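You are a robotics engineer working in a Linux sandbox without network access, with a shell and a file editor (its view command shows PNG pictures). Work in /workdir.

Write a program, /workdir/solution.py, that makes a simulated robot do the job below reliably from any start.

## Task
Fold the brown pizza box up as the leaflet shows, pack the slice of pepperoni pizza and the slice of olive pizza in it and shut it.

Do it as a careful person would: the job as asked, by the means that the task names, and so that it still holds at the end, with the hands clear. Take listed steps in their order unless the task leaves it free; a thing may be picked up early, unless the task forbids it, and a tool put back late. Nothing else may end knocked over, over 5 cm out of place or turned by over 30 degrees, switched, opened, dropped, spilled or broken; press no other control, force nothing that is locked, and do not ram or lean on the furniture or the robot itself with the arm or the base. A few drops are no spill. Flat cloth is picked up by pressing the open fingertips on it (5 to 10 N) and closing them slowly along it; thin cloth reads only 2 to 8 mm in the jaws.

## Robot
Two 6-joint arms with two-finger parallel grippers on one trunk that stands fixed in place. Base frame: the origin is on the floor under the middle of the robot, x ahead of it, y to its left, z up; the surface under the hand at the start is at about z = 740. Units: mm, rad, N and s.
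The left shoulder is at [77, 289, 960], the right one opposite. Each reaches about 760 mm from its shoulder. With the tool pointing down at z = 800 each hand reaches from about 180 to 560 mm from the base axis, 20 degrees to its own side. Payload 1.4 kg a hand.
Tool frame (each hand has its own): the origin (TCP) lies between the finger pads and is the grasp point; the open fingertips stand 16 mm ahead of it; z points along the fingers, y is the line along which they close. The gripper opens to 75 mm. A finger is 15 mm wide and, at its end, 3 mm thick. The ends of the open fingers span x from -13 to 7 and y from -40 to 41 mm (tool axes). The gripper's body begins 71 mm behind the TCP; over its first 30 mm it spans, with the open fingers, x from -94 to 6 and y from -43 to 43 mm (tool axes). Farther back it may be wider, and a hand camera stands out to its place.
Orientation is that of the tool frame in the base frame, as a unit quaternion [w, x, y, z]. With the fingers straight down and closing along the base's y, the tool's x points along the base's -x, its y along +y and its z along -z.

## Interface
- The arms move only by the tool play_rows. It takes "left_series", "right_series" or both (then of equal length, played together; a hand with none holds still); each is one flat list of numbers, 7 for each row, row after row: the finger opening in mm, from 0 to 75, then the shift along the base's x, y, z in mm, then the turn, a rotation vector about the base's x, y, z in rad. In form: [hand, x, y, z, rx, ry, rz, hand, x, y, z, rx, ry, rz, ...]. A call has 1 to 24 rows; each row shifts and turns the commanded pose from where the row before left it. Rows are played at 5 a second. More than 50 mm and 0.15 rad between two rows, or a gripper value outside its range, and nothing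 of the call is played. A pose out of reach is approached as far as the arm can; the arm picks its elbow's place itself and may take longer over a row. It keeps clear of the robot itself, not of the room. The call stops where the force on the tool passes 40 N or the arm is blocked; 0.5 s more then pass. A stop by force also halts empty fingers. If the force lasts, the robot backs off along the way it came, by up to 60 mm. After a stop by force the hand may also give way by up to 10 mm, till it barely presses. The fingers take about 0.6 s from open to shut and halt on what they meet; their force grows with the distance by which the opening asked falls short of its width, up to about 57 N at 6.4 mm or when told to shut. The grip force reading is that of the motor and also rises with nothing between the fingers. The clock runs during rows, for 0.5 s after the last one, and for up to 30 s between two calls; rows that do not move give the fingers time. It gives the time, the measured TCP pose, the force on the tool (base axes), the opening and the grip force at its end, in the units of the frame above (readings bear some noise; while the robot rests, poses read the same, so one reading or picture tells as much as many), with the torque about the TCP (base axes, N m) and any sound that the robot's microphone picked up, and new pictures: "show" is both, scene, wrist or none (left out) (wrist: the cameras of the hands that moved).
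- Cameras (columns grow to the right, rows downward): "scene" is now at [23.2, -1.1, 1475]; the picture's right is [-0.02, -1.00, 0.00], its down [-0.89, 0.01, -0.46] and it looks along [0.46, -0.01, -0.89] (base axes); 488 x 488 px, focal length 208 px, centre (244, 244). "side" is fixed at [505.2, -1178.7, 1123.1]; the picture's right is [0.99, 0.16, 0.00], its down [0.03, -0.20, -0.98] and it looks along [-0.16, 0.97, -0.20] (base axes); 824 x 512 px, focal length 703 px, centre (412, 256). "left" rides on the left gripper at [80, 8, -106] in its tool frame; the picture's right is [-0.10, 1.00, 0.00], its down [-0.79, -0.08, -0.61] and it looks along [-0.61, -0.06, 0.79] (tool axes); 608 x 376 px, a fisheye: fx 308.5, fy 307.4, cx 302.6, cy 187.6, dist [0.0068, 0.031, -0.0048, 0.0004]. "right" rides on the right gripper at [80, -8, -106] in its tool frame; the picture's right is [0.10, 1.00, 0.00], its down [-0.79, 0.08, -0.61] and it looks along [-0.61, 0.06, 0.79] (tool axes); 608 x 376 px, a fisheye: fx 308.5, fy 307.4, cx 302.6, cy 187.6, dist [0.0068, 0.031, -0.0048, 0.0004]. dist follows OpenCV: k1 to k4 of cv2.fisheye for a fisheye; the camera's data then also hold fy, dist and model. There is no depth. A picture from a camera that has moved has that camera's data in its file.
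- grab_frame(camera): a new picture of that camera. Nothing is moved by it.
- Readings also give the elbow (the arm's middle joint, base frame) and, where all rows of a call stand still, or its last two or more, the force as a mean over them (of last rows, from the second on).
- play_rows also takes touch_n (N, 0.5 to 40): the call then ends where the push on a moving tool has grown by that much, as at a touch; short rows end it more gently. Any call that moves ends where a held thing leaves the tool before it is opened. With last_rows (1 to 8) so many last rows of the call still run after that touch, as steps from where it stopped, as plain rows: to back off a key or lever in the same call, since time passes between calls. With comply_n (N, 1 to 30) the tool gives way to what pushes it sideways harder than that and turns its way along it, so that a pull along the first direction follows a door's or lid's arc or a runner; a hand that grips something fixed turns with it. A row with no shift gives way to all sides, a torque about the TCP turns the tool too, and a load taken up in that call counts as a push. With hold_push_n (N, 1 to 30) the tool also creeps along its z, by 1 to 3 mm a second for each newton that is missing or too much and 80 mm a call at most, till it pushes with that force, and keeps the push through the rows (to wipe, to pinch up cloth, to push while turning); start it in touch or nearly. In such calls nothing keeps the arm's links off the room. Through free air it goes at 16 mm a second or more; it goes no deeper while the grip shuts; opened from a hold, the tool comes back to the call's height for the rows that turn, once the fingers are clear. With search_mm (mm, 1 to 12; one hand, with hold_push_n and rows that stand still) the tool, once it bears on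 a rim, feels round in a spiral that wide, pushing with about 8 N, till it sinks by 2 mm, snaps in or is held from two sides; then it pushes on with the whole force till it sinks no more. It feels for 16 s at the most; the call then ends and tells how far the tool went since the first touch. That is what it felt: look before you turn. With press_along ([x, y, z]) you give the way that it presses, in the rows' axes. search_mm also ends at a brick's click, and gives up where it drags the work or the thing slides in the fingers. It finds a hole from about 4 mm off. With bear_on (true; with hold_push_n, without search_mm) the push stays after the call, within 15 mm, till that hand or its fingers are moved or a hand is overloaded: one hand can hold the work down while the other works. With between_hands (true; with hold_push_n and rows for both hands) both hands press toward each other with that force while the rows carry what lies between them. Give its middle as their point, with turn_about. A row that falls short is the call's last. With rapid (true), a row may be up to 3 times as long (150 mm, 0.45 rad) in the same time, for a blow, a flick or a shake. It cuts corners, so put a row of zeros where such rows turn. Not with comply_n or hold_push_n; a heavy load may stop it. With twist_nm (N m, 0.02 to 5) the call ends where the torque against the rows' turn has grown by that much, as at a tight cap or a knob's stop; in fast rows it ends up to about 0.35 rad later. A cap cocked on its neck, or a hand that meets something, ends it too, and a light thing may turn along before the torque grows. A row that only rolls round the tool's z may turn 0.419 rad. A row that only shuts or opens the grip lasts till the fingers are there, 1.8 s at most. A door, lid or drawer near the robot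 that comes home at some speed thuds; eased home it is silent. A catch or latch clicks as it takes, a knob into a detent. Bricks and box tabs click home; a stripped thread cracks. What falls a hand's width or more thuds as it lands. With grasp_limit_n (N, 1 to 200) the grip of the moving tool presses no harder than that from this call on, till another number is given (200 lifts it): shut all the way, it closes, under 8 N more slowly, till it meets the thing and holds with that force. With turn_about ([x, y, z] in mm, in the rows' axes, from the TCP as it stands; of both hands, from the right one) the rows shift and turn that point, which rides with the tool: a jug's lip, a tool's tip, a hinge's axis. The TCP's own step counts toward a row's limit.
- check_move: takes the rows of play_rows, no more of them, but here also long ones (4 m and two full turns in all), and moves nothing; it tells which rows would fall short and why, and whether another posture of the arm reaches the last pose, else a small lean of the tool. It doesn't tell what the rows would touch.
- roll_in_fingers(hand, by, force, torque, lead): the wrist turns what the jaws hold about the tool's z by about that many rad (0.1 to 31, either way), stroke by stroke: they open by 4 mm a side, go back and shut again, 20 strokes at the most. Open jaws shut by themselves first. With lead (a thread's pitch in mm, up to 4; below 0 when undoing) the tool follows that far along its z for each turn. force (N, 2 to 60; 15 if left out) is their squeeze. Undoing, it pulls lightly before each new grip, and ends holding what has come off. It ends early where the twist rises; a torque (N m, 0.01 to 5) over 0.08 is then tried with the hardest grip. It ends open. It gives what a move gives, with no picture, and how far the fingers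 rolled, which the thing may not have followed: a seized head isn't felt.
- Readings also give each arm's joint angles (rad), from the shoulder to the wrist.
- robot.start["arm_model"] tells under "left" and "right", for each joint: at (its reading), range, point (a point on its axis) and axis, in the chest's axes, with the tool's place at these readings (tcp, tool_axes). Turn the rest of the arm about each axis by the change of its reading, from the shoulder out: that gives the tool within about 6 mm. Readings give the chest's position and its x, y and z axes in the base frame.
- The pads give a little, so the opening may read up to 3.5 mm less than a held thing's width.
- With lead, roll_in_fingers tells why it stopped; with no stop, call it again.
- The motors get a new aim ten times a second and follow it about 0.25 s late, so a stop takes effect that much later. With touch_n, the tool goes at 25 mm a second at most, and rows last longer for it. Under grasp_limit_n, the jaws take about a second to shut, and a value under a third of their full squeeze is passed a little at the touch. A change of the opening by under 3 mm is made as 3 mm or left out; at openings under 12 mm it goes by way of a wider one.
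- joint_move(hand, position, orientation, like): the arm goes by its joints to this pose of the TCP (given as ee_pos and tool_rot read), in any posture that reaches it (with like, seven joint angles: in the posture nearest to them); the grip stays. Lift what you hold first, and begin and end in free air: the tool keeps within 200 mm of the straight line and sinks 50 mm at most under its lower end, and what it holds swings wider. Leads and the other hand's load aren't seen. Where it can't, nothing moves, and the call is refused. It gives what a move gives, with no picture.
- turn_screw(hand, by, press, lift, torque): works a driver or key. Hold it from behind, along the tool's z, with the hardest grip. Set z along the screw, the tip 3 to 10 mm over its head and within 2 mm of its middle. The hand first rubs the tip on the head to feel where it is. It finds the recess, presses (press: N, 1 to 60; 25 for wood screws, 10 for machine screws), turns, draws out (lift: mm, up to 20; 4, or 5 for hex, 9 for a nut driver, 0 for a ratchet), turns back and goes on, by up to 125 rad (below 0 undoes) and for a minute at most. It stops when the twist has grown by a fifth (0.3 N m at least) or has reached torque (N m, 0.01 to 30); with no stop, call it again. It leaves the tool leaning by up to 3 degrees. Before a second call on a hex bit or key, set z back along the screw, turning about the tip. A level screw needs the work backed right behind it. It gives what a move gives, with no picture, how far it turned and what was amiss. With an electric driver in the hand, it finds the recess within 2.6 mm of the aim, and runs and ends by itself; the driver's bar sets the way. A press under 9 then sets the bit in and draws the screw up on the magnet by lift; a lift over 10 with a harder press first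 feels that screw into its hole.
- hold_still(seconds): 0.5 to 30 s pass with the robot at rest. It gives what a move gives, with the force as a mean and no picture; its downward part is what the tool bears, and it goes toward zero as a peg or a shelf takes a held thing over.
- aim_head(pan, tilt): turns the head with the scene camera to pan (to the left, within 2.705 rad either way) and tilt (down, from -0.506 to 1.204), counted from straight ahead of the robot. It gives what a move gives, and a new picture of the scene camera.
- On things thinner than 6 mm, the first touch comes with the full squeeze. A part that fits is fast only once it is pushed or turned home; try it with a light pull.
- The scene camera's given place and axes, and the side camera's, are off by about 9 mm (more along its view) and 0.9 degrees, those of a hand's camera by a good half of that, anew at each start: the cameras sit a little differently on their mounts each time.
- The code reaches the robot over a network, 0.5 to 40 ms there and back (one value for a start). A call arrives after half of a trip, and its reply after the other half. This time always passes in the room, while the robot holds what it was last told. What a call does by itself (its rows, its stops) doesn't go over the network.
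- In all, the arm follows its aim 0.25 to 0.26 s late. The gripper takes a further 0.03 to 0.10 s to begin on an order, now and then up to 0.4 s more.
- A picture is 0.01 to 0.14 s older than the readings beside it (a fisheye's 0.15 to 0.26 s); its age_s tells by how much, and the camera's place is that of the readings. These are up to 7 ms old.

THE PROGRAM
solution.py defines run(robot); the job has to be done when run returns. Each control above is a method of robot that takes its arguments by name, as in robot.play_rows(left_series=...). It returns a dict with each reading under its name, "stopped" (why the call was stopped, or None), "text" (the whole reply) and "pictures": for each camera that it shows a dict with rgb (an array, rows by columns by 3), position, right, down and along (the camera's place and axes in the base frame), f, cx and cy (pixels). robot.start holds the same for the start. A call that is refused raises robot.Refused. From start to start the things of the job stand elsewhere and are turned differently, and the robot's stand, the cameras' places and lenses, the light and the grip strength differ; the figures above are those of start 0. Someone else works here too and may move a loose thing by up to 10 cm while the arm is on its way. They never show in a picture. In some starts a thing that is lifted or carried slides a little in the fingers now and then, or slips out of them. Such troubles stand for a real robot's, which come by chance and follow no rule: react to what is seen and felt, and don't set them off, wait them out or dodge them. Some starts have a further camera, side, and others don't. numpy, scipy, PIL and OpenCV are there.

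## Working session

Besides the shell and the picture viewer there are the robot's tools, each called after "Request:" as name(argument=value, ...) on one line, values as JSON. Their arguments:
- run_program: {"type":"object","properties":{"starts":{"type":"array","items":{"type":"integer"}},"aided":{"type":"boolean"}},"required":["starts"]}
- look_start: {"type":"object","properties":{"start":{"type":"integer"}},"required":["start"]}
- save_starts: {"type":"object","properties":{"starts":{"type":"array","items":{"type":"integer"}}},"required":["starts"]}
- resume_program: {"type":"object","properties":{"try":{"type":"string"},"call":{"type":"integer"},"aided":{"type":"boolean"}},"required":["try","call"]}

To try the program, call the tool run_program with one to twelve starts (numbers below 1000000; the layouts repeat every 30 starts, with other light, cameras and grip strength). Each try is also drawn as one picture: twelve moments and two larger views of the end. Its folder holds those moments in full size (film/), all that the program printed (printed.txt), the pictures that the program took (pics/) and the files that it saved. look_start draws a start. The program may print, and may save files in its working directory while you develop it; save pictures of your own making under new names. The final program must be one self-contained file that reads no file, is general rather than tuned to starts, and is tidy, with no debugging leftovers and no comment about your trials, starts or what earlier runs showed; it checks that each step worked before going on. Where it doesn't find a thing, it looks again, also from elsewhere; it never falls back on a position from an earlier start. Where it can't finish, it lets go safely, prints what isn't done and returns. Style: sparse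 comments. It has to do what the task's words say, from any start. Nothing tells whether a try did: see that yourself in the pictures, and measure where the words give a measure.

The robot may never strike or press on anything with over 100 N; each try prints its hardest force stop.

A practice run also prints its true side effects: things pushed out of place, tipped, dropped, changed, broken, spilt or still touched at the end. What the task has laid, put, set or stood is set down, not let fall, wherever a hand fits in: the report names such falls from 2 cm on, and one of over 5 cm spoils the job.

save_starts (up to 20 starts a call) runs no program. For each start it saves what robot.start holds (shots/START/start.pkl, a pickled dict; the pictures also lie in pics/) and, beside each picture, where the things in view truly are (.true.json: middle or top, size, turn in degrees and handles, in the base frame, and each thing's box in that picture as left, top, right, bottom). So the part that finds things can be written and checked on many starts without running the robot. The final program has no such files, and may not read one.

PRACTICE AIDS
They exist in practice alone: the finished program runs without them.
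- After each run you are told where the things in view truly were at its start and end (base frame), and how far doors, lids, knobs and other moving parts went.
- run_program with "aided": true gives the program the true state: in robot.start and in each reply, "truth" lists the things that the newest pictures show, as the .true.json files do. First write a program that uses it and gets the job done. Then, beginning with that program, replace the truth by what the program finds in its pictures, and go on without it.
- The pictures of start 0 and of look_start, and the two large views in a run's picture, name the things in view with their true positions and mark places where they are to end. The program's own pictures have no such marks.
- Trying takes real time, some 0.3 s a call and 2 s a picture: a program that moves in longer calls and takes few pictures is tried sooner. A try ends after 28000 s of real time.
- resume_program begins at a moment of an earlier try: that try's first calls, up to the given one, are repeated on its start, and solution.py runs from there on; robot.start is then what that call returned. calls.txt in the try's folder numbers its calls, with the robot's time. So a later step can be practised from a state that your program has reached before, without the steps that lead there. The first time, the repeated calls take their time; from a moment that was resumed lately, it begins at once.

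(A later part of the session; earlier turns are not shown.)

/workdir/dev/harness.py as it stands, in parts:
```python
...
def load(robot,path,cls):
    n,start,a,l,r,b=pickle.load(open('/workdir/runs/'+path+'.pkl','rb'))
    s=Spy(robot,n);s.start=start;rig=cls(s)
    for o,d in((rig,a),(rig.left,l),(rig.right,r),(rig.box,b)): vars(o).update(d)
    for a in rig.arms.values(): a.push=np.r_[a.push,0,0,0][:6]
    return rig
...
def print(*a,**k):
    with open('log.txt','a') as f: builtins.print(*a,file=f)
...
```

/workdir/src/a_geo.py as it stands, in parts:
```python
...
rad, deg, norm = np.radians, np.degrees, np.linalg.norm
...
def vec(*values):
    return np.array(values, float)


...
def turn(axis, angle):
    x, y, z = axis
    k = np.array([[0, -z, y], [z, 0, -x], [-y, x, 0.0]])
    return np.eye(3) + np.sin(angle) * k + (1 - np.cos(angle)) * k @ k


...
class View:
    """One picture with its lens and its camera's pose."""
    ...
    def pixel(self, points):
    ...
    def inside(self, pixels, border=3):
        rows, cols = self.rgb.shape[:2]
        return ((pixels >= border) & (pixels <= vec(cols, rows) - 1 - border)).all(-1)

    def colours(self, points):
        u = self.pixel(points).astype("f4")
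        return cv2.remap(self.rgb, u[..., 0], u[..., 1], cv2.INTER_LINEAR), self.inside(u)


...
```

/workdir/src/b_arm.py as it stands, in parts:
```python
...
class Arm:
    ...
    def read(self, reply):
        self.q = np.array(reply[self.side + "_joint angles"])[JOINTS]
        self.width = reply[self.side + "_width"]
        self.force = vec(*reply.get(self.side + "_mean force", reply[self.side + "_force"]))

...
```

```bash
cd /workdir; cat dev/ortho2.py; cat dev/vis0.py | head -90; ls pics runs | tail -40
```

```text
import json,glob,pickle,sys
exec(open('src/a_geo.py').read())
acc=[]
for s in range(30):
    T={}
    for f in glob.glob(f'shots/{s}/pics/*.true.json'):
        for t in json.load(open(f))['things']: T[t['name']]=t
    b=T['brown pizza box']
    d=pickle.load(open(f'shots/{s}/start.pkl','rb'))
    yy,xx=np.meshgrid(np.arange(800,-520,-4.4),np.arange(950,0,-4.4))
    P=np.stack([xx,yy,xx*0+741],-1);I=np.zeros(xx.shape+(3,),'u1')
    for n in('side','left','right','scene'):
        if n not in d['pictures']: continue
        v=View(d['pictures'][n],n);c,m=v.colours(P);m&=((P-v.p)@v.r[:,2]>0)&((c.max(2)>50)|(I.max(2)==0));I[m]=c[m]
    px=lambda p:np.c_[(800-p[:,1])/4.4,(950-p[:,0])/4.4].astype('i4')
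    for n,(p,r) in panel_frames([*b['centre'][:2],rad(b['yaw'])],np.zeros(14)).items(): cv2.polylines(I,[px(p+PANELS[n][3]@r.T)],True,(255,255,0))
    for y in(300,-300): cv2.circle(I,tuple(int(v) for v in px(np.array([[60,y]]))[0]),int(490/4.4),(0,255,0))
    cv2.putText(I,str(s),(3,16),0,.6,(255,0,0),2);acc.append(I)
cv2.imwrite('dev/o.png',np.vstack([np.hstack(acc[i:i+6]) for i in range(0,30,6)])[...,::-1])
import pickle,sys,cv2
from kin import *
from scipy.ndimage import map_coordinates,gaussian_filter
np.set_printoptions(precision=1,suppress=True,linewidth=200)
class Cam:
    def __init__(s,p):
        s.rgb=p['rgb'];s.p=np.array(p['position'],float)
        s.R=Rot.from_matrix(np.array([p['right'],p['down'],p['along']]).T).as_matrix()
        s.f=np.array([p['f'],p.get('fy',p['f'])]);s.c=np.array([p['cx'],p['cy']]);s.k=p['dist'] if p.get('model')=='fisheye' else None
    def px(s,P):
        Q=(P-s.p)@s.R
        if s.k is None: return Q[...,:2]/Q[...,2:]*s.f+s.c-.5
        r=np.hypot(Q[...,0],Q[...,1])+1e-9;t=np.arctan2(r,Q[...,2]);t2=t*t;k=s.k
        d=t*(1+t2*(k[0]+t2*(k[1]+t2*(k[2]+t2*k[3]))))
        return Q[...,:2]*(d/r)[...,None]*s.f+s.c-.5
half=[(0,0),(30,-191),(32,-193.7),(64,-193.7),(65.5,-191),(81.7,-191),(84,-146.5),(90,-146.5),(124,-146.5),(133,-129),(133,-88.3),(134.7,-88.3),(134.7,88.3),(132.7,88.3),(132.7,124.5),(123.5,144),(90,144),(83,146.5),(90,148.3),(100,154),(107,162.5),(113,172),(122,191),(122,290.5),(83,306),(82,313),(78,313),(66,353.5),(0,0)]
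OUT=np.array(half[1:-1]+[(-x,y) for x,y in half[1:-1][::-1]],float)
CRE=[((86.5,-85),(86.5,85)),((-86.5,-85),(-86.5,85)),((-80,91.5),(80,91.5)),((-80,139.7),(80,139.7)),((-25,-91.5),(25,-91.5)),((82,150),(82,305)),((-82,150),(-82,305)),((-75,312.8),(75,312.8))]
def samples(step=5):
    S=[]
    for a,b,k in [(OUT[i],OUT[(i+1)%len(OUT)],0) for i in range(len(OUT))]+[(np.array(a),np.array(b),1) for a,b in CRE]:
        L=np.linalg.norm(b-a);n=int(L/step)
        for t in (np.arange(n)+.5)/max(n,1): S.append([*(a+(b-a)*t),*((b-a)/L),k])
    return np.array(S)
def fit(cam,c,yaw,dbg=None):
    S=samples();Rb=Rz(yaw)
    P=np.c_[S[:,:2],np.zeros(len(S))]@Rb.T+[c[0],c[1],742.8];T=np.c_[S[:,2:4],np.zeros(len(S))]@Rb.T
    im=gaussian_filter(cam.rgb.astype('f4'),(.7,.7,0));lum=im.mean(2);br=(im[...,0]-im[...,2])/(im[...,0]+im[...,2]+20)
    h,w=lum.shape
    for rng in(45,30,20,12,8,5,4,3,3):
        u=cam.px(P);t=cam.px(P+T)-u;sc=np.linalg.norm(t,axis=1);t/=sc[:,None];n=np.c_[-t[:,1],t[:,0]]
        o=cam.px(P+np.cross(T,[0,0,1]))-u;sn=(o*n).sum(1);n*=np.sign(sn)[:,None];sn=np.abs(sn)
        s=np.arange(-rng,rng+.1,.25 if rng<9 else 1)
        def at(I,off): 
            X=u[:,None]+n[:,None]*(s[None]+np.reshape(off,(-1,1)))[...,None]
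            return map_coordinates(I,[X[...,1],X[...,0]],order=1,mode='nearest')
        d=im[...,0]-im[...,2]
        g=(at(d,-1)-at(d,1))/(at(lum,-3)+20)*(at(lum,4)>55)
        wv=np.maximum(sn*4,2)
        gc=(np.minimum(at(lum,-wv),at(lum,wv))-(at(lum,0)+at(lum,wv/4)+at(lum,-wv/4))/3)/(at(lum,0)+20)*(at(br,0)>.15)*4*(rng<9)
        g=np.where(S[:,4:5]==0,g,gc)
        k=g.argmax(1);e=s[k];ok=(g.max(1)>.12)&(u[:,0]>4)&(u[:,0]<w-4)&(u[:,1]>4)&(u[:,1]<h-4)&(k>0)&(k<len(s)-1)
        tgt=u+n*e[:,None]
        for it in range(4):
            u=cam.px(P);res=((tgt-u)*n).sum(1);Jm=[]
            p0,R0=cam.p,cam.R
            for i in range(6):
                v=np.eye(6)[i];cam.p=p0+v[:3]*.1;cam.R=ex(v[3:]*.001)@R0;Jm.append(((cam.px(P)-u)*n).sum(1))
            Jm=np.array(Jm).T;wt=ok/(1+(res/(rng/5))**2)**(1 if it<2 else 2)
            dx=np.linalg.solve((Jm.T*wt)@Jm+np.eye(6)*.002*rng,(Jm.T*wt)@res)
            cam.p=p0+dx[:3]*.1;cam.R=ex(dx[3:]*.001)@R0
    if dbg is not None:
        I=cam.rgb.copy()
        for a,k in zip(cam.px(P),ok&(np.abs(res)<1.5)): cv2.circle(I,tuple(np.int32(np.round(a))),1,(0,255,0) if k else (255,0,0),-1)
        dbg.append(I)
    return ok.sum(),np.median(np.abs(res[ok]))
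def boxpose(s):
    import json,glob
    T={}
    for f in glob.glob(f'/workdir/shots/{s%30}/pics/*.true.json'):
        for t in json.load(open(f))['things']: T[t['name']]=t
    return T['brown pizza box']['centre'],np.radians(T['brown pizza box']['yaw'])
if __name__=='__main__':
  acc=0;ws=0
  for s in(25,26):
    log=pickle.load(open(f'runs/004_start{s}/log.pkl','rb'));c,yaw=boxpose(s);dbg=[];out=[]
    for i,(h,C,r) in enumerate(log[1:]):
        if h in r['pictures']:
            cam=Cam(r['pictures'][h]);p0,R0=cam.p,cam.R
            q=fit(cam,c,yaw,dbg)
            dR=cam.R@R0.T;tcp=np.array(r[h+'_ee_pos']);Rt=qmat(r[h+'_tool_rot'])
            print(s,i,h[0],q[0],round(q[1],2),'dcam',cam.p-p0,'dtcp',cam.p+dR@(tcp-p0)-tcp,'rot',np.degrees(rv(dR)),'tool',np.degrees(Rt.T@rv(dR)))
            out.append((i+1,cam.p,cam.R,q))
            if q[1]<.6:
                X,Y=np.meshgrid(np.arange(-210,370,1/3),np.arange(-150,150,1/3))
                P=np.stack([Y,X,0*X],-1)@Rz(yaw).T+[c[0],c[1],742.8];u=cam.px(P).astype('f4')
                I=cv2.remap(cam.rgb,u[...,0],u[...,1],cv2.INTER_CUBIC).astype('f4');D=np.linalg.norm(P-cam.p,axis=2)
                m=np.zeros(cam.rgb.shape[:2],'f4');m[3:145,3:-3]=1;m[3:-3,3:110]=1;m[3:-3,520:-3]=1
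                w=cv2.remap(m,u[...,0],u[...,1],0)*((cam.p[2]-742)/D)**3*(200/D)**3
                acc=acc+I*w[...,None];ws=ws+w
    pickle.dump(out,open(f'dev/pnp{s}.pkl','wb'))
    cv2.imwrite(f'dev/dbg{s}.png',np.vstack([np.hstack(dbg[i:i+3]) for i in(0,3,15,18)])[...,::-1])
  I=(acc/(ws[...,None]+1e-9)).astype('u1')
  for x,y in OUT: cv2.circle(I,(int((y+210)*3),int((x+150)*3)),2,(0,0,255),-1)
  cv2.imwrite('dev/o.png',I[...,::-1])
021_start22
022_start22
023_start22
024_start22
025_start22
026_start22
027_start22
028_start22
029_start22
030_start22
031_start22
032_start22
033_start22
034_start22
035_start22
036_start22
037_start22
038_start22
039_start22
040_start22
041_start22
042_start22
043_start22
044_start22
045_start22
046_start22
047_start22
048_start22
049_start22
050_start22
051_start22
052_start22
053_start22
054_start22
055_start22
056_start22
057_start22
058_start22
059_start22
060_start22
```

View /workdir/start0/pics/000_side.png

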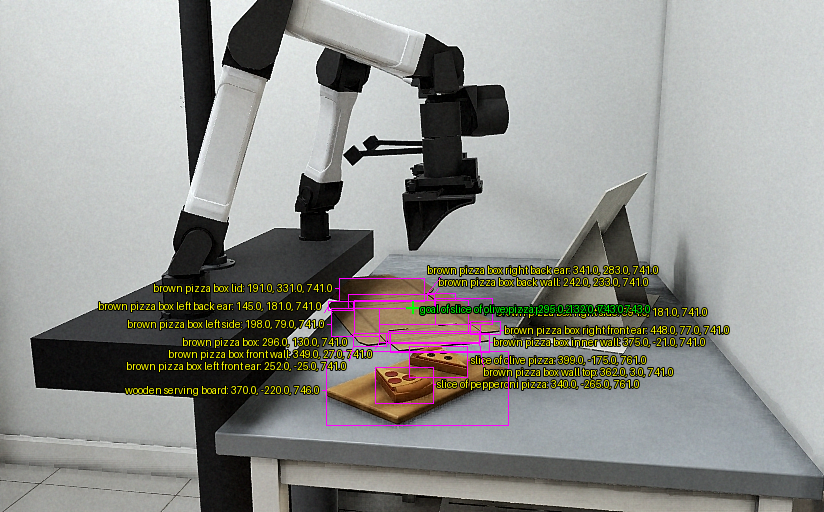

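```bash
cd /workdir && python3 dev/ortho2.py && python3 - <<'E'
import json,glob,pickle
import numpy as np
for s in range(30):
    T={}
    for f in glob.glob(f'shots/{s}/pics/*.true.json'):
        for t in json.load(open(f))['things']: T[t['name']]=t
    d=pickle.load(open(f'shots/{s}/start.pkl','rb'))
    b=T['brown pizza box'];o=[n for n in T if not n.startswith('brown')]
    print(s,b['centre'][:2],b['yaw'],'|',' '.join(f"{n.split()[-2][:4] if ' ' in n else n}{n[-4:]}:{[round(v) for v in T[n].get('centre',T[n].get('top'))[:2]]},{T[n].get('yaw')}" for n in o if 'goal' not in n),list(d['pictures']).__len__(),np.round(d['pictures']['scene']['position']),d['pictures']['scene']['rgb'].shape[:2],round(d['pictures']['scene']['f']))
E
```

```text
0 [296.0, 130.0] 28.0 | peppizza:[340, -265],-134.0 olivizza:[399, -175],48.0 servoard:[370, -220],-34.0 4 [ 2.300e+01 -1.000e+00  1.475e+03] (488, 488) 208
1 [390.0, 182.0] 36.0 | peppizza:[536, -94],62.0 olivizza:[505, -196],-116.0 4 [  39. -404. 2167.] (488, 488) 670
2 [449.0, 195.0] 1.0 | peppizza:[573, -222],-144.0 olivizza:[647, -145],38.0 4 [  74.    4. 1824.] (488, 488) 377
3 [422.0, 230.0] -5.0 | peppizza:[421, -167],-48.0 olivizza:[337, -101],134.0 servoard:[379, -134],52.0 4 [  22.    9. 1474.] (488, 488) 234
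4 [374.0, 93.0] -25.0 | peppizza:[311, -330],-107.0 olivizza:[323, -224],75.0 servoard:[317, -277],-7.0 4 [  86. -108. 1818.] (488, 488) 544
5 [442.0, 63.0] -17.0 | peppizza:[369, -365],-105.0 olivizza:[377, -258],77.0 servoard:[373, -312],-5.0 4 [ 136.  147. 1749.] (488, 488) 464
6 [370.0, 222.0] 8.0 | peppizza:[453, -179],-95.0 olivizza:[442, -73],87.0 4 [ 211. -209. 1847.] (488, 488) 589
7 [349.0, 91.0] -29.0 | peppizza:[314, -228],155.0 olivizza:[417, -255],-23.0 servoard:[365, -241],-105.0 4 [ 164.  -35. 1754.] (488, 488) 481
8 [273.0, 264.0] 13.0 | peppizza:[411, -168],-115.0 olivizza:[438, -64],67.0 boxflet:[651, 271],-94.0 4 [ 437.  -50. 2268.] (488, 488) 670
9 [314.0, 79.0] 11.0 | peppizza:[350, -206],20.0 olivizza:[258, -261],-158.0 servoard:[304, -234],120.0 4 [  15.  -14. 1469.] (488, 488) 223
10 [375.0, 157.0] -15.0 | peppizza:[563, -225],-75.0 olivizza:[517, -128],107.0 4 [ 230. -206. 1818.] (488, 488) 404
11 [357.0, 203.0] -28.0 | peppizza:[405, -140],128.0 olivizza:[486, -210],-50.0 4 [ -72.  317. 2144.] (488, 488) 580
12 [303.0, 166.0] -33.0 | peppizza:[300, -140],-172.0 olivizza:[401, -106],10.0 servoard:[351, -123],-72.0 4 [  15.   16. 1470.] (488, 488) 220
13 [407.0, 174.0] 21.0 | peppizza:[371, -225],-85.0 olivizza:[342, -122],97.0 4 [ 275.  -20. 1882.] (488, 488) 515
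14 [345.0, 243.0] -6.0 | peppizza:[351, -73],98.0 olivizza:[384, -175],-80.0 servoard:[367, -124],-162.0 4 [ 698.  114. 2123.] (488, 488) 663
15 [370.0, 255.0] 7.0 | peppizza:[356, -62],-170.0 olivizza:[456, -24],12.0 4 [ 100. -187. 1813.] (488, 488) 542
16 [448.0, 253.0] 43.0 | peppizza:[639, -82],34.0 olivizza:[563, -157],-144.0 4 [ 517.  -50. 1968.] (488, 488) 531
17 [309.0, 186.0] -5.0 | peppizza:[401, -115],65.0 olivizza:[374, -219],-113.0 4 [  18.   -5. 1471.] (488, 488) 187
18 [485.0, 266.0] 3.0 | peppizza:[534, -118],172.0 olivizza:[641, -112],-6.0 4 [ 850.  173. 1843.] (488, 488) 534
19 [492.0, 319.0] -15.0 | peppizza:[543, -137],-62.0 olivizza:[477, -53],120.0 servoard:[510, -95],38.0 4 [ 197.  200. 1898.] (488, 488) 508
20 [428.0, 278.0] 24.0 | peppizza:[537, -174],-100.0 olivizza:[535, -67],82.0 4 [ 122.   96. 1927.] (488, 488) 395
21 [496.0, 246.0] -15.0 | peppizza:[424, -86],162.0 olivizza:[530, -100],-16.0 servoard:[476, -93],-98.0 4 [  86.   23. 1830.] (488, 488) 365
22 [331.0, 124.0] 3.0 | peppizza:[505, -343],-105.0 olivizza:[513, -236],77.0 servoard:[509, -290],-5.0 4 [ 142. -251. 1782.] (488, 488) 463
23 [307.0, 163.0] -5.0 | peppizza:[392, -207],-150.0 olivizza:[474, -137],32.0 4 [   5.   40. 1866.] (488, 488) 555
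24 [340.0, 200.0] 7.0 | peppizza:[507, -149],-82.0 olivizza:[472, -47],100.0 4 [  62. -218. 1841.] (488, 488) 601
25 [401.0, 110.0] -9.0 | peppizza:[339, -191],108.0 olivizza:[390, -285],-70.0 servoard:[365, -238],-152.0 4 [ 277.   36. 1786.] (488, 488) 429
26 [371.0, 133.0] -3.0 | peppizza:[511, -207],-36.0 olivizza:[414, -161],146.0 4 [ 116.  -54. 1866.] (488, 488) 602
27 [375.0, 116.0] 14.0 | peppizza:[649, -202],0.0 olivizza:[544, -220],-178.0 4 [ 218.    9. 1872.] (488, 488) 422
28 [394.0, 239.0] 26.0 | peppizza:[422, -131],-159.0 olivizza:[513, -75],23.0 4 [ 768.  199. 2239.] (488, 488) 570
29 [416.0, 128.0] 34.0 | peppizza:[379, -212],155.0 olivizza:[482, -239],-23.0 servoard:[430, -225],-105.0 4 [ 128.   86. 1796.] (488, 488) 498
```

View /workdir/dev/o.png

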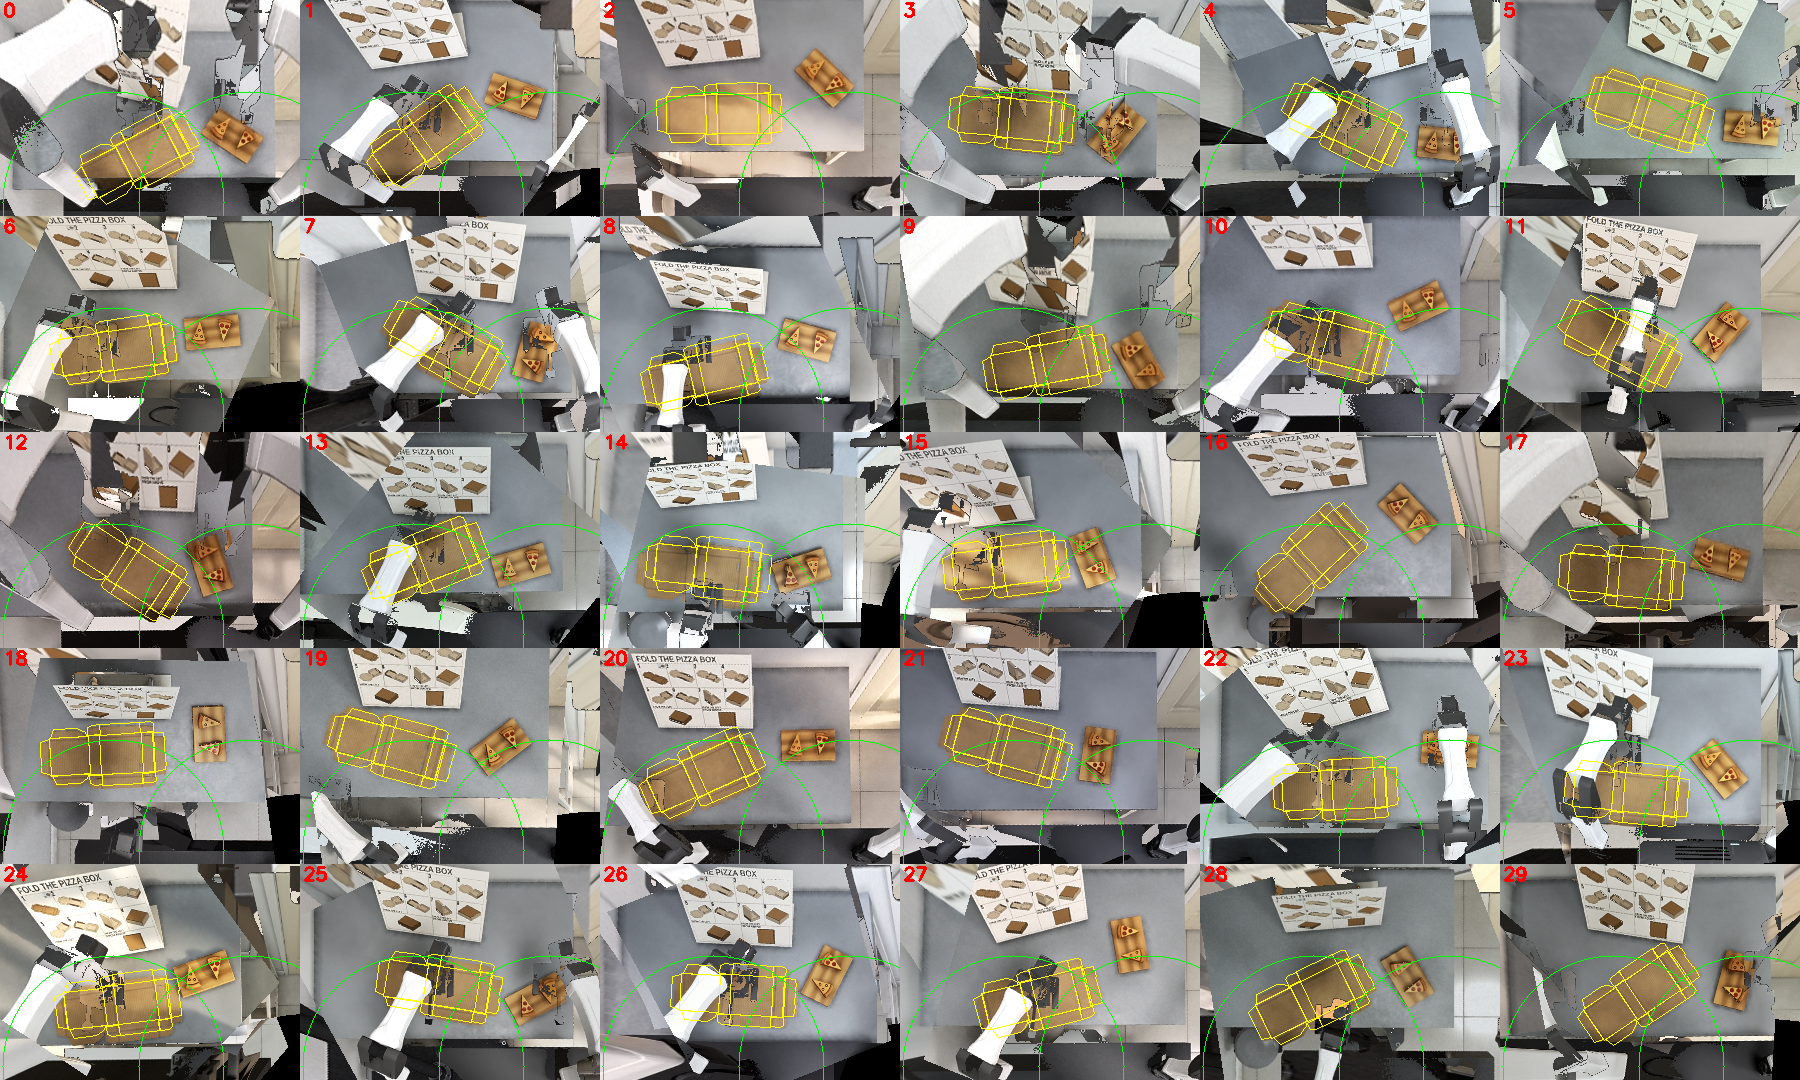

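```bash
cd /workdir && cat dev/mont.py; ls runs/031_start22/v | tr '\n' ' '; echo; ls runs/058_start22/v | tr '\n' ' '; echo; ls runs/054_start22/v | tr '\n' ' '; ls runs/058_start22/pics | head -8; python3 - <<'E'
import json,glob
for t in json.load(open('shots/8/pics/000_scene.true.json'))['things']:
    if not t['name'].startswith('brown pizza box '): print(t)
for t in json.load(open('shots/0/pics/000_side.true.json'))['things']:
    if not t['name'].startswith('brown pizza box ') or 'lid flap' in t['name']: print(t)
E
```

```text
import sys,os,glob,cv2,numpy as np
out,cols,sc=sys.argv[1],int(sys.argv[2]),float(sys.argv[3])
cv2.imwrite(out,np.zeros((8,8,3),'u1'))
ims=[]
for f in sys.argv[4:]:
    rot=f.endswith('@'); f=f.rstrip('@');crop=None
    if ':' in f: f,c=f.split(':'); crop=[int(x) for x in c.split(',')]
    for g in sorted(glob.glob(f)):
        im=cv2.imread(g)
        if crop: im=im[crop[1]:crop[3],crop[0]:crop[2]]
        if rot: im=im[::-1,::-1].copy()
        s=sc if not ims else min(ims[0].shape[1]/im.shape[1],ims[0].shape[0]/im.shape[0])
        im=cv2.resize(im,None,fx=s,fy=s,interpolation=cv2.INTER_CUBIC if s>1 else cv2.INTER_AREA)
        cv2.putText(im,g.split('/')[-1][:-4],(3,14),0,.5,(0,0,255),1);ims.append(im)
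h=max(i.shape[0] for i in ims);w=max(i.shape[1] for i in ims)
W=np.zeros((h*((len(ims)+cols-1)//cols),w*cols,3),'u1')
for k,i in enumerate(ims): W[k//cols*h:k//cols*h+i.shape[0],k%cols*w:k%cols*w+i.shape[1]]=i
s=min(1,(1.5e6/W.shape[0]/W.shape[1])**.5);cv2.imwrite(out,cv2.resize(W,None,fx=s,fy=s,interpolation=cv2.INTER_AREA))
0190_side_s.png 0199_right_.png 0205_right_ear.png 0212_left_.png 0218_left_ear.png 0224_left_.png 0230_left_ear.png 0231_side_end.png 0232_left_end.png 0235_left_.png 0238_left_in.png 0240_left_.png 0242_left_in.png 0244_side_end.png 0245_left_end.png 
0446_left_stroke.png 0453_left_.png 0455_left_stroke.png 0460_left_stroke.png 0469_left_.png 0471_left_stroke.png 0473_left_.png 0484_left_tilt.png 0485_right_tilt.png 0491_side_.png 0501_right_.png 0502_left_.png 0503_side_.png 0505_side_.png 0512_right_.png 0513_left_.png 0514_side_.png 
0401_left_.png 0415_left_carried.png 0416_left_stroke.png 0425_left_stroke.png 0433_left_.png 0435_left_stroke.png 0442_left_.png 0444_left_stroke.png 0446_left_stroke.png 0451_left_stroke.png 0457_left_.png 0459_left_stroke.png 0465_left_.png 0467_left_stroke.png 0469_left_.png 507_left.json
507_left.png
514_left.json
514_left.png
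516_left.json
516_left.png
522_left.json
522_left.png
{'name': 'brown pizza box', 'centre': [273.0, 264.0, 741.0], 'size': [173.0, 183.0, 3.0], 'yaw': 13.0, 'tilt': 0, 'foot_top_z': [740.0, 743.0], 'box': [184, 158, 269, 246]}
{'name': 'slice of pepperoni pizza', 'centre': [411.0, -168.0, 761.0], 'size': [65.0, 99.0, 18.0], 'yaw': -115.0, 'tilt': 0, 'foot_top_z': [752.0, 770.0], 'box': [191, 380, 229, 423]}
{'name': 'slice of olive pizza', 'centre': [438.0, -64.0, 761.0], 'size': [65.0, 99.0, 18.0], 'yaw': 67.0, 'tilt': 0, 'foot_top_z': [752.0, 770.0], 'box': [212, 335, 251, 376]}
{'name': 'pizza box leaflet', 'centre': [651.0, 271.0, 873.0], 'size': [420.0, 193.0, 265.0], 'yaw': -94.0, 'tilt': 0, 'foot_top_z': [740.0, 1005.0], 'box': [300, 167, 477, 364]}
{'name': 'brown pizza box', 'centre': [296.0, 130.0, 741.0], 'size': [173.0, 183.0, 3.0], 'yaw': 28.0, 'tilt': 0, 'foot_top_z': [740.0, 743.0], 'box': [354, 300, 468, 333]}
{'name': 'slice of pepperoni pizza', 'centre': [340.0, -265.0, 761.0], 'size': [65.0, 99.0, 18.0], 'yaw': -134.0, 'tilt': 0, 'foot_top_z': [752.0, 770.0], 'box': [375, 367, 433, 403]}
{'name': 'slice of olive pizza', 'centre': [399.0, -175.0, 761.0], 'size': [65.0, 99.0, 18.0], 'yaw': 48.0, 'tilt': 0, 'foot_top_z': [752.0, 770.0], 'box': [409, 346, 467, 377]}
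{'name': 'wooden serving board', 'centre': [370.0, -220.0, 746.0], 'size': [140.0, 240.0, 12.0], 'yaw': -34.0, 'tilt': 0, 'foot_top_z': [740.0, 752.0], 'box': [326, 351, 508, 425]}
```

```bash
cd /workdir && python3 dev/mont.py dev/o.png 3 1 runs/031_start22/v/0205* runs/031_start22/v/0218* runs/031_start22/v/0245* runs/054_start22/v/0415* runs/054_start22/v/0425* runs/054_start22/v/0435* runs/058_start22/v/0485* runs/058_start22/v/0512* runs/058_start22/v/0514*
```

```text
(no output)
```

View /workdir/dev/o.png

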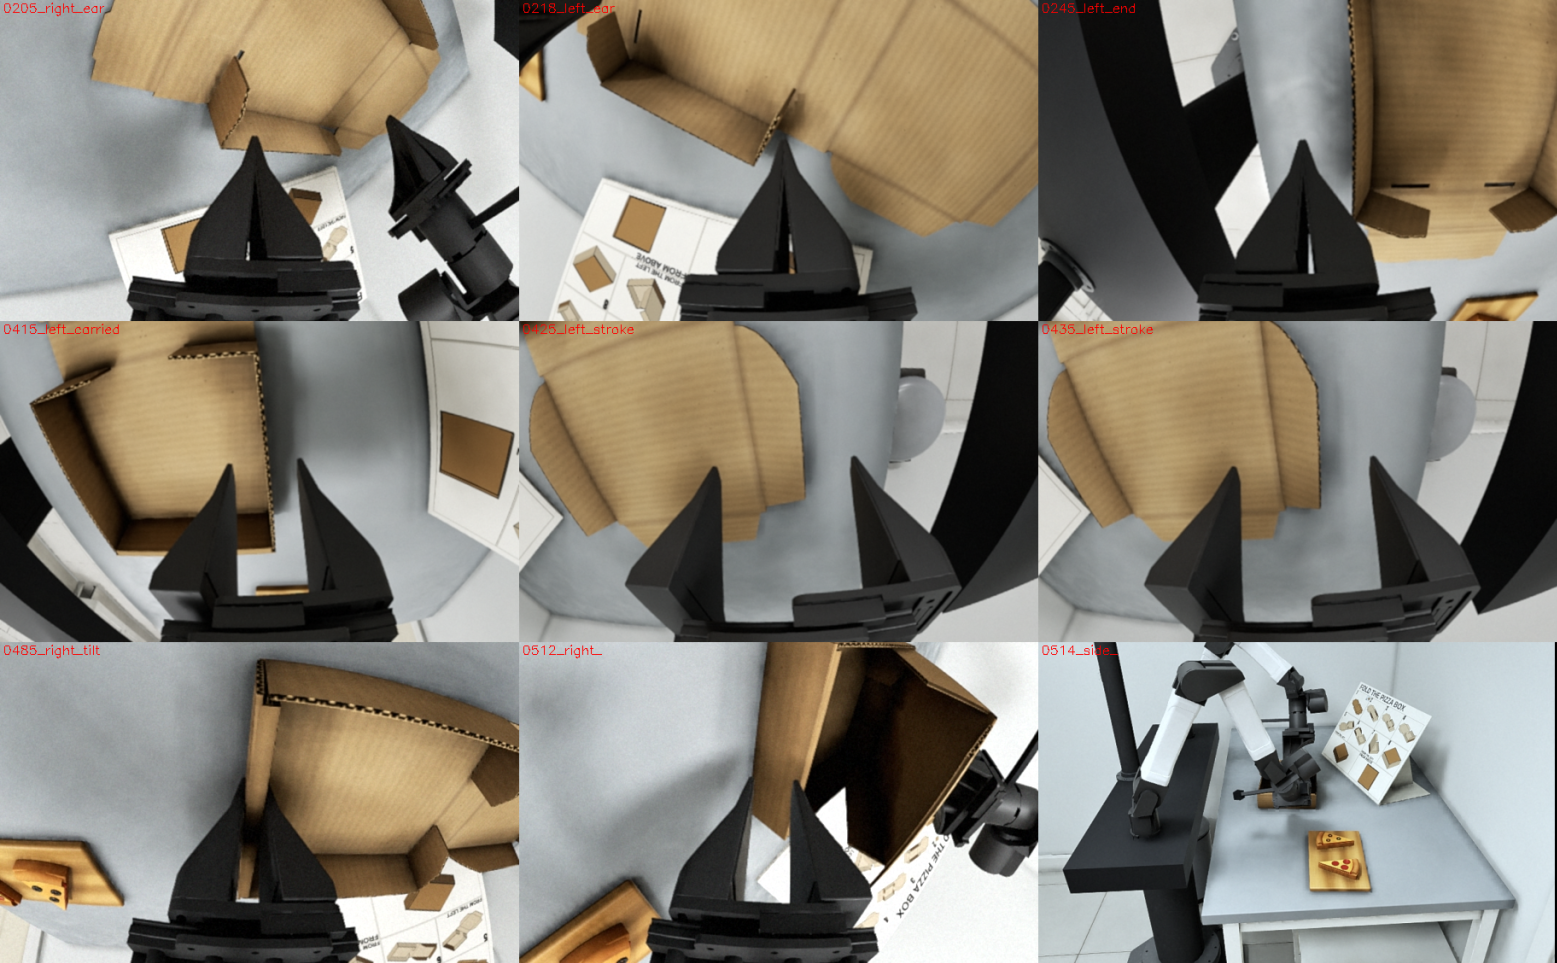

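```bash
cd /workdir && python3 - <<'E'
import pickle,numpy as np
np.set_printoptions(precision=2,suppress=True,linewidth=200)
for s in range(30):
    d=pickle.load(open(f'shots/{s}/start.pkl','rb'))
    if s in(0,1,2,3,5,8,11,14,16,18,19,20,21,28,29): print(s,np.round(d['left_ee_pos']),np.delete(d['left_joint angles'],2),np.round(d['right_ee_pos']),np.delete(d['right_joint angles'],2),d['left_width'])
print(np.array(d['arm_model']['left']['range']),d['arm_model']['left']['point'])
print([k for k in d])
E
```

```text
0 [312. 113. 950.] [0.56 0.3  1.59 1.24 1.56 0.55] [ 357. -160.  950.] [0.39 0.39 1.48 1.28 1.56 0.37] 75.1
1 [306. 126. 971.] [0.54 0.26 1.57 1.31 1.56 0.53] [ 269. -455.  970.] [-0.55  0.1   1.76  1.29  1.58 -0.53] 75.0
2 [322. 526. 950.] [-0.63  0.41  1.44  1.28  1.58 -0.62] [ 265. -461. 1000.] [-0.57  0.1   1.64  1.41  1.57 -0.56] 75.1
3 [326. 222. 975.] [0.25 0.18 1.65 1.31 1.57 0.24] [268. -35. 950.] [0.81 0.36 1.51 1.27 1.57 0.79] 75.0
5 [299. 398. 975.] [-0.33  0.12  1.72  1.31  1.58 -0.31] [ 318. -233. 1018.] [0.21 0.15 1.51 1.48 1.56 0.21] 75.0
8 [354. 305. 949.] [-0.02  0.27  1.64  1.24  1.56 -0.03] [ 387. -428.  940.] [-0.33  0.49  1.38  1.29  1.58 -0.32] 75.0
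11 [340. 203. 952.] [0.29 0.25 1.65 1.24 1.58 0.29] [ 271. -457.  971.] [-0.55  0.1   1.75  1.28  1.58 -0.54] 75.0
14 [299. 258. 983.] [0.14 0.05 1.76 1.33 1.57 0.14] [267. -57. 949.] [0.78 0.3  1.6  1.24 1.58 0.76] 75.1
16 [295. 558. 952.] [-0.74  0.41  1.44  1.28  1.58 -0.73] [ 352. -488.  952.] [-0.51  0.43  1.41  1.29  1.57 -0.49] 75.1
18 [ 320.  235. 1024.] [0.22 0.16 1.48 1.5  1.58 0.21] [ 365. -462.  952.] [-0.43  0.43  1.41  1.29  1.58 -0.42] 75.0
19 [ 225.  507. 1013.] [-0.78  0.09  1.6   1.45  1.57 -0.77] [ 293. -416.  949.] [-0.39  0.13  1.81  1.22  1.58 -0.38] 75.0
20 [234. 492. 966.] [-0.72  0.07  1.8   1.26  1.58 -0.71] [ 358. -478.  952.] [-0.48  0.43  1.4   1.29  1.58 -0.47] 75.0
21 [ 222.  504. 1003.] [-0.78  0.07  1.67  1.41  1.58 -0.77] [ 291. -413.  978.] [-0.39  0.11  1.72  1.33  1.58 -0.38] 75.0
28 [329. 220. 980.] [0.26 0.2  1.61 1.34 1.57 0.25] [ 284. -429.  995.] [-0.44  0.11  1.66  1.39  1.58 -0.43] 75.1
29 [278. 438. 972.] [-0.48  0.1   1.75  1.3   1.58 -0.47] [ 325. -221. 1008.] [0.24 0.19 1.51 1.45 1.56 0.24] 75.0
[[-2.58  3.02]
 [-1.54  2.06]
 [ 0.    0.  ]
 [ 0.03  3.05]
 [-1.54  1.54]
 [ 0.03  3.11]
 [-2.06  2.06]] [[60.0, 300.0, -40.9], [77.8, 309.2, 0.0], [77.8, 309.2, 0.0], [101.3, 321.4, 262.7], [325.0, 437.6, 252.1], [359.3, 455.5, 177.7], [323.7, 437.5, 142.8]]
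['stopped', 'text', 'clock', 'left_ee_pos', 'left_tool_rot', 'left_force', 'left_wrist_torque', 'left_width', 'left_grip_force', 'left_joint angles', 'left_elbow', 'right_ee_pos', 'right_tool_rot', 'right_force', 'right_wrist_torque', 'right_width', 'right_grip_force', 'right_joint angles', 'right_elbow', 'chest position', 'chest axes', 'pictures', 'arm_model']
```

```bash
cd /workdir && mkdir -p old && cp -r src old/src1 && cat > dev/ld.py <<'E'
import json,glob,pickle,sys,time
for f in sorted(glob.glob('/workdir/src/[a-y]_*.py')): exec(open(f).read())
np.set_printoptions(precision=1,suppress=True,linewidth=200)
def shot(s):
    T={}
    for f in glob.glob(f'/workdir/shots/{s}/pics/*.true.json'):
        for t in json.load(open(f))['things']: T[t['name']]=t
    return pickle.load(open(f'/workdir/shots/{s}/start.pkl','rb')),T
def sheet(ims,cols,path='/workdir/dev/o.png',px=1.6e6):
    h=max(i.shape[0] for i in ims);w=max(i.shape[1] for i in ims);W=np.zeros((h*((len(ims)+cols-1)//cols),w*cols,3),'u1')
    for k,i in enumerate(ims): W[k//cols*h:k//cols*h+i.shape[0],k%cols*w:k%cols*w+i.shape[1]]=i
    s=min(1,(px/W.shape[0]/W.shape[1])**.5);cv2.imwrite(path,cv2.resize(W,None,fx=s,fy=s,interpolation=cv2.INTER_AREA)[...,::-1])
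E
cat > /tmp/a.py <<'E'
exec(open('/workdir/dev/ld.py').read())
ims=[]
d,T=shot(8);v=View(d['pictures']['scene'],'scene');l=T['pizza box leaflet'];B=turn(Z,rad(l['yaw']+90));o=vec(*l['centre'][:2],740)-B[:,0]*96.5
a,b=np.meshgrid(np.arange(250,-250,-1.25),np.arange(340,-40,-1.25));P=o+np.stack([b*np.cos(1.1),a,b*np.sin(1.1)],-1)@B.T
ims.append(v.colours(P)[0])
for s in range(30):
    d,T=shot(s);v=View(d['pictures']['right'],'right')
    for n in('slice of pepperoni pizza','slice of olive pizza'):
        c=vec(*T[n]['centre']);u=v.pixel(c)
        if v.inside(u,50) and (u[1]<150 or abs(u[0]-300)>170) and len(ims)<12:
            ims.append(cv2.resize(v.rgb[int(u[1])-50:int(u[1])+50,max(0,int(u[0])-66):int(u[0])+66],None,fx=3,fy=3,interpolation=cv2.INTER_CUBIC))
sheet(ims,4)
E
python3 /tmp/a.py
```

```text
(no output)
```

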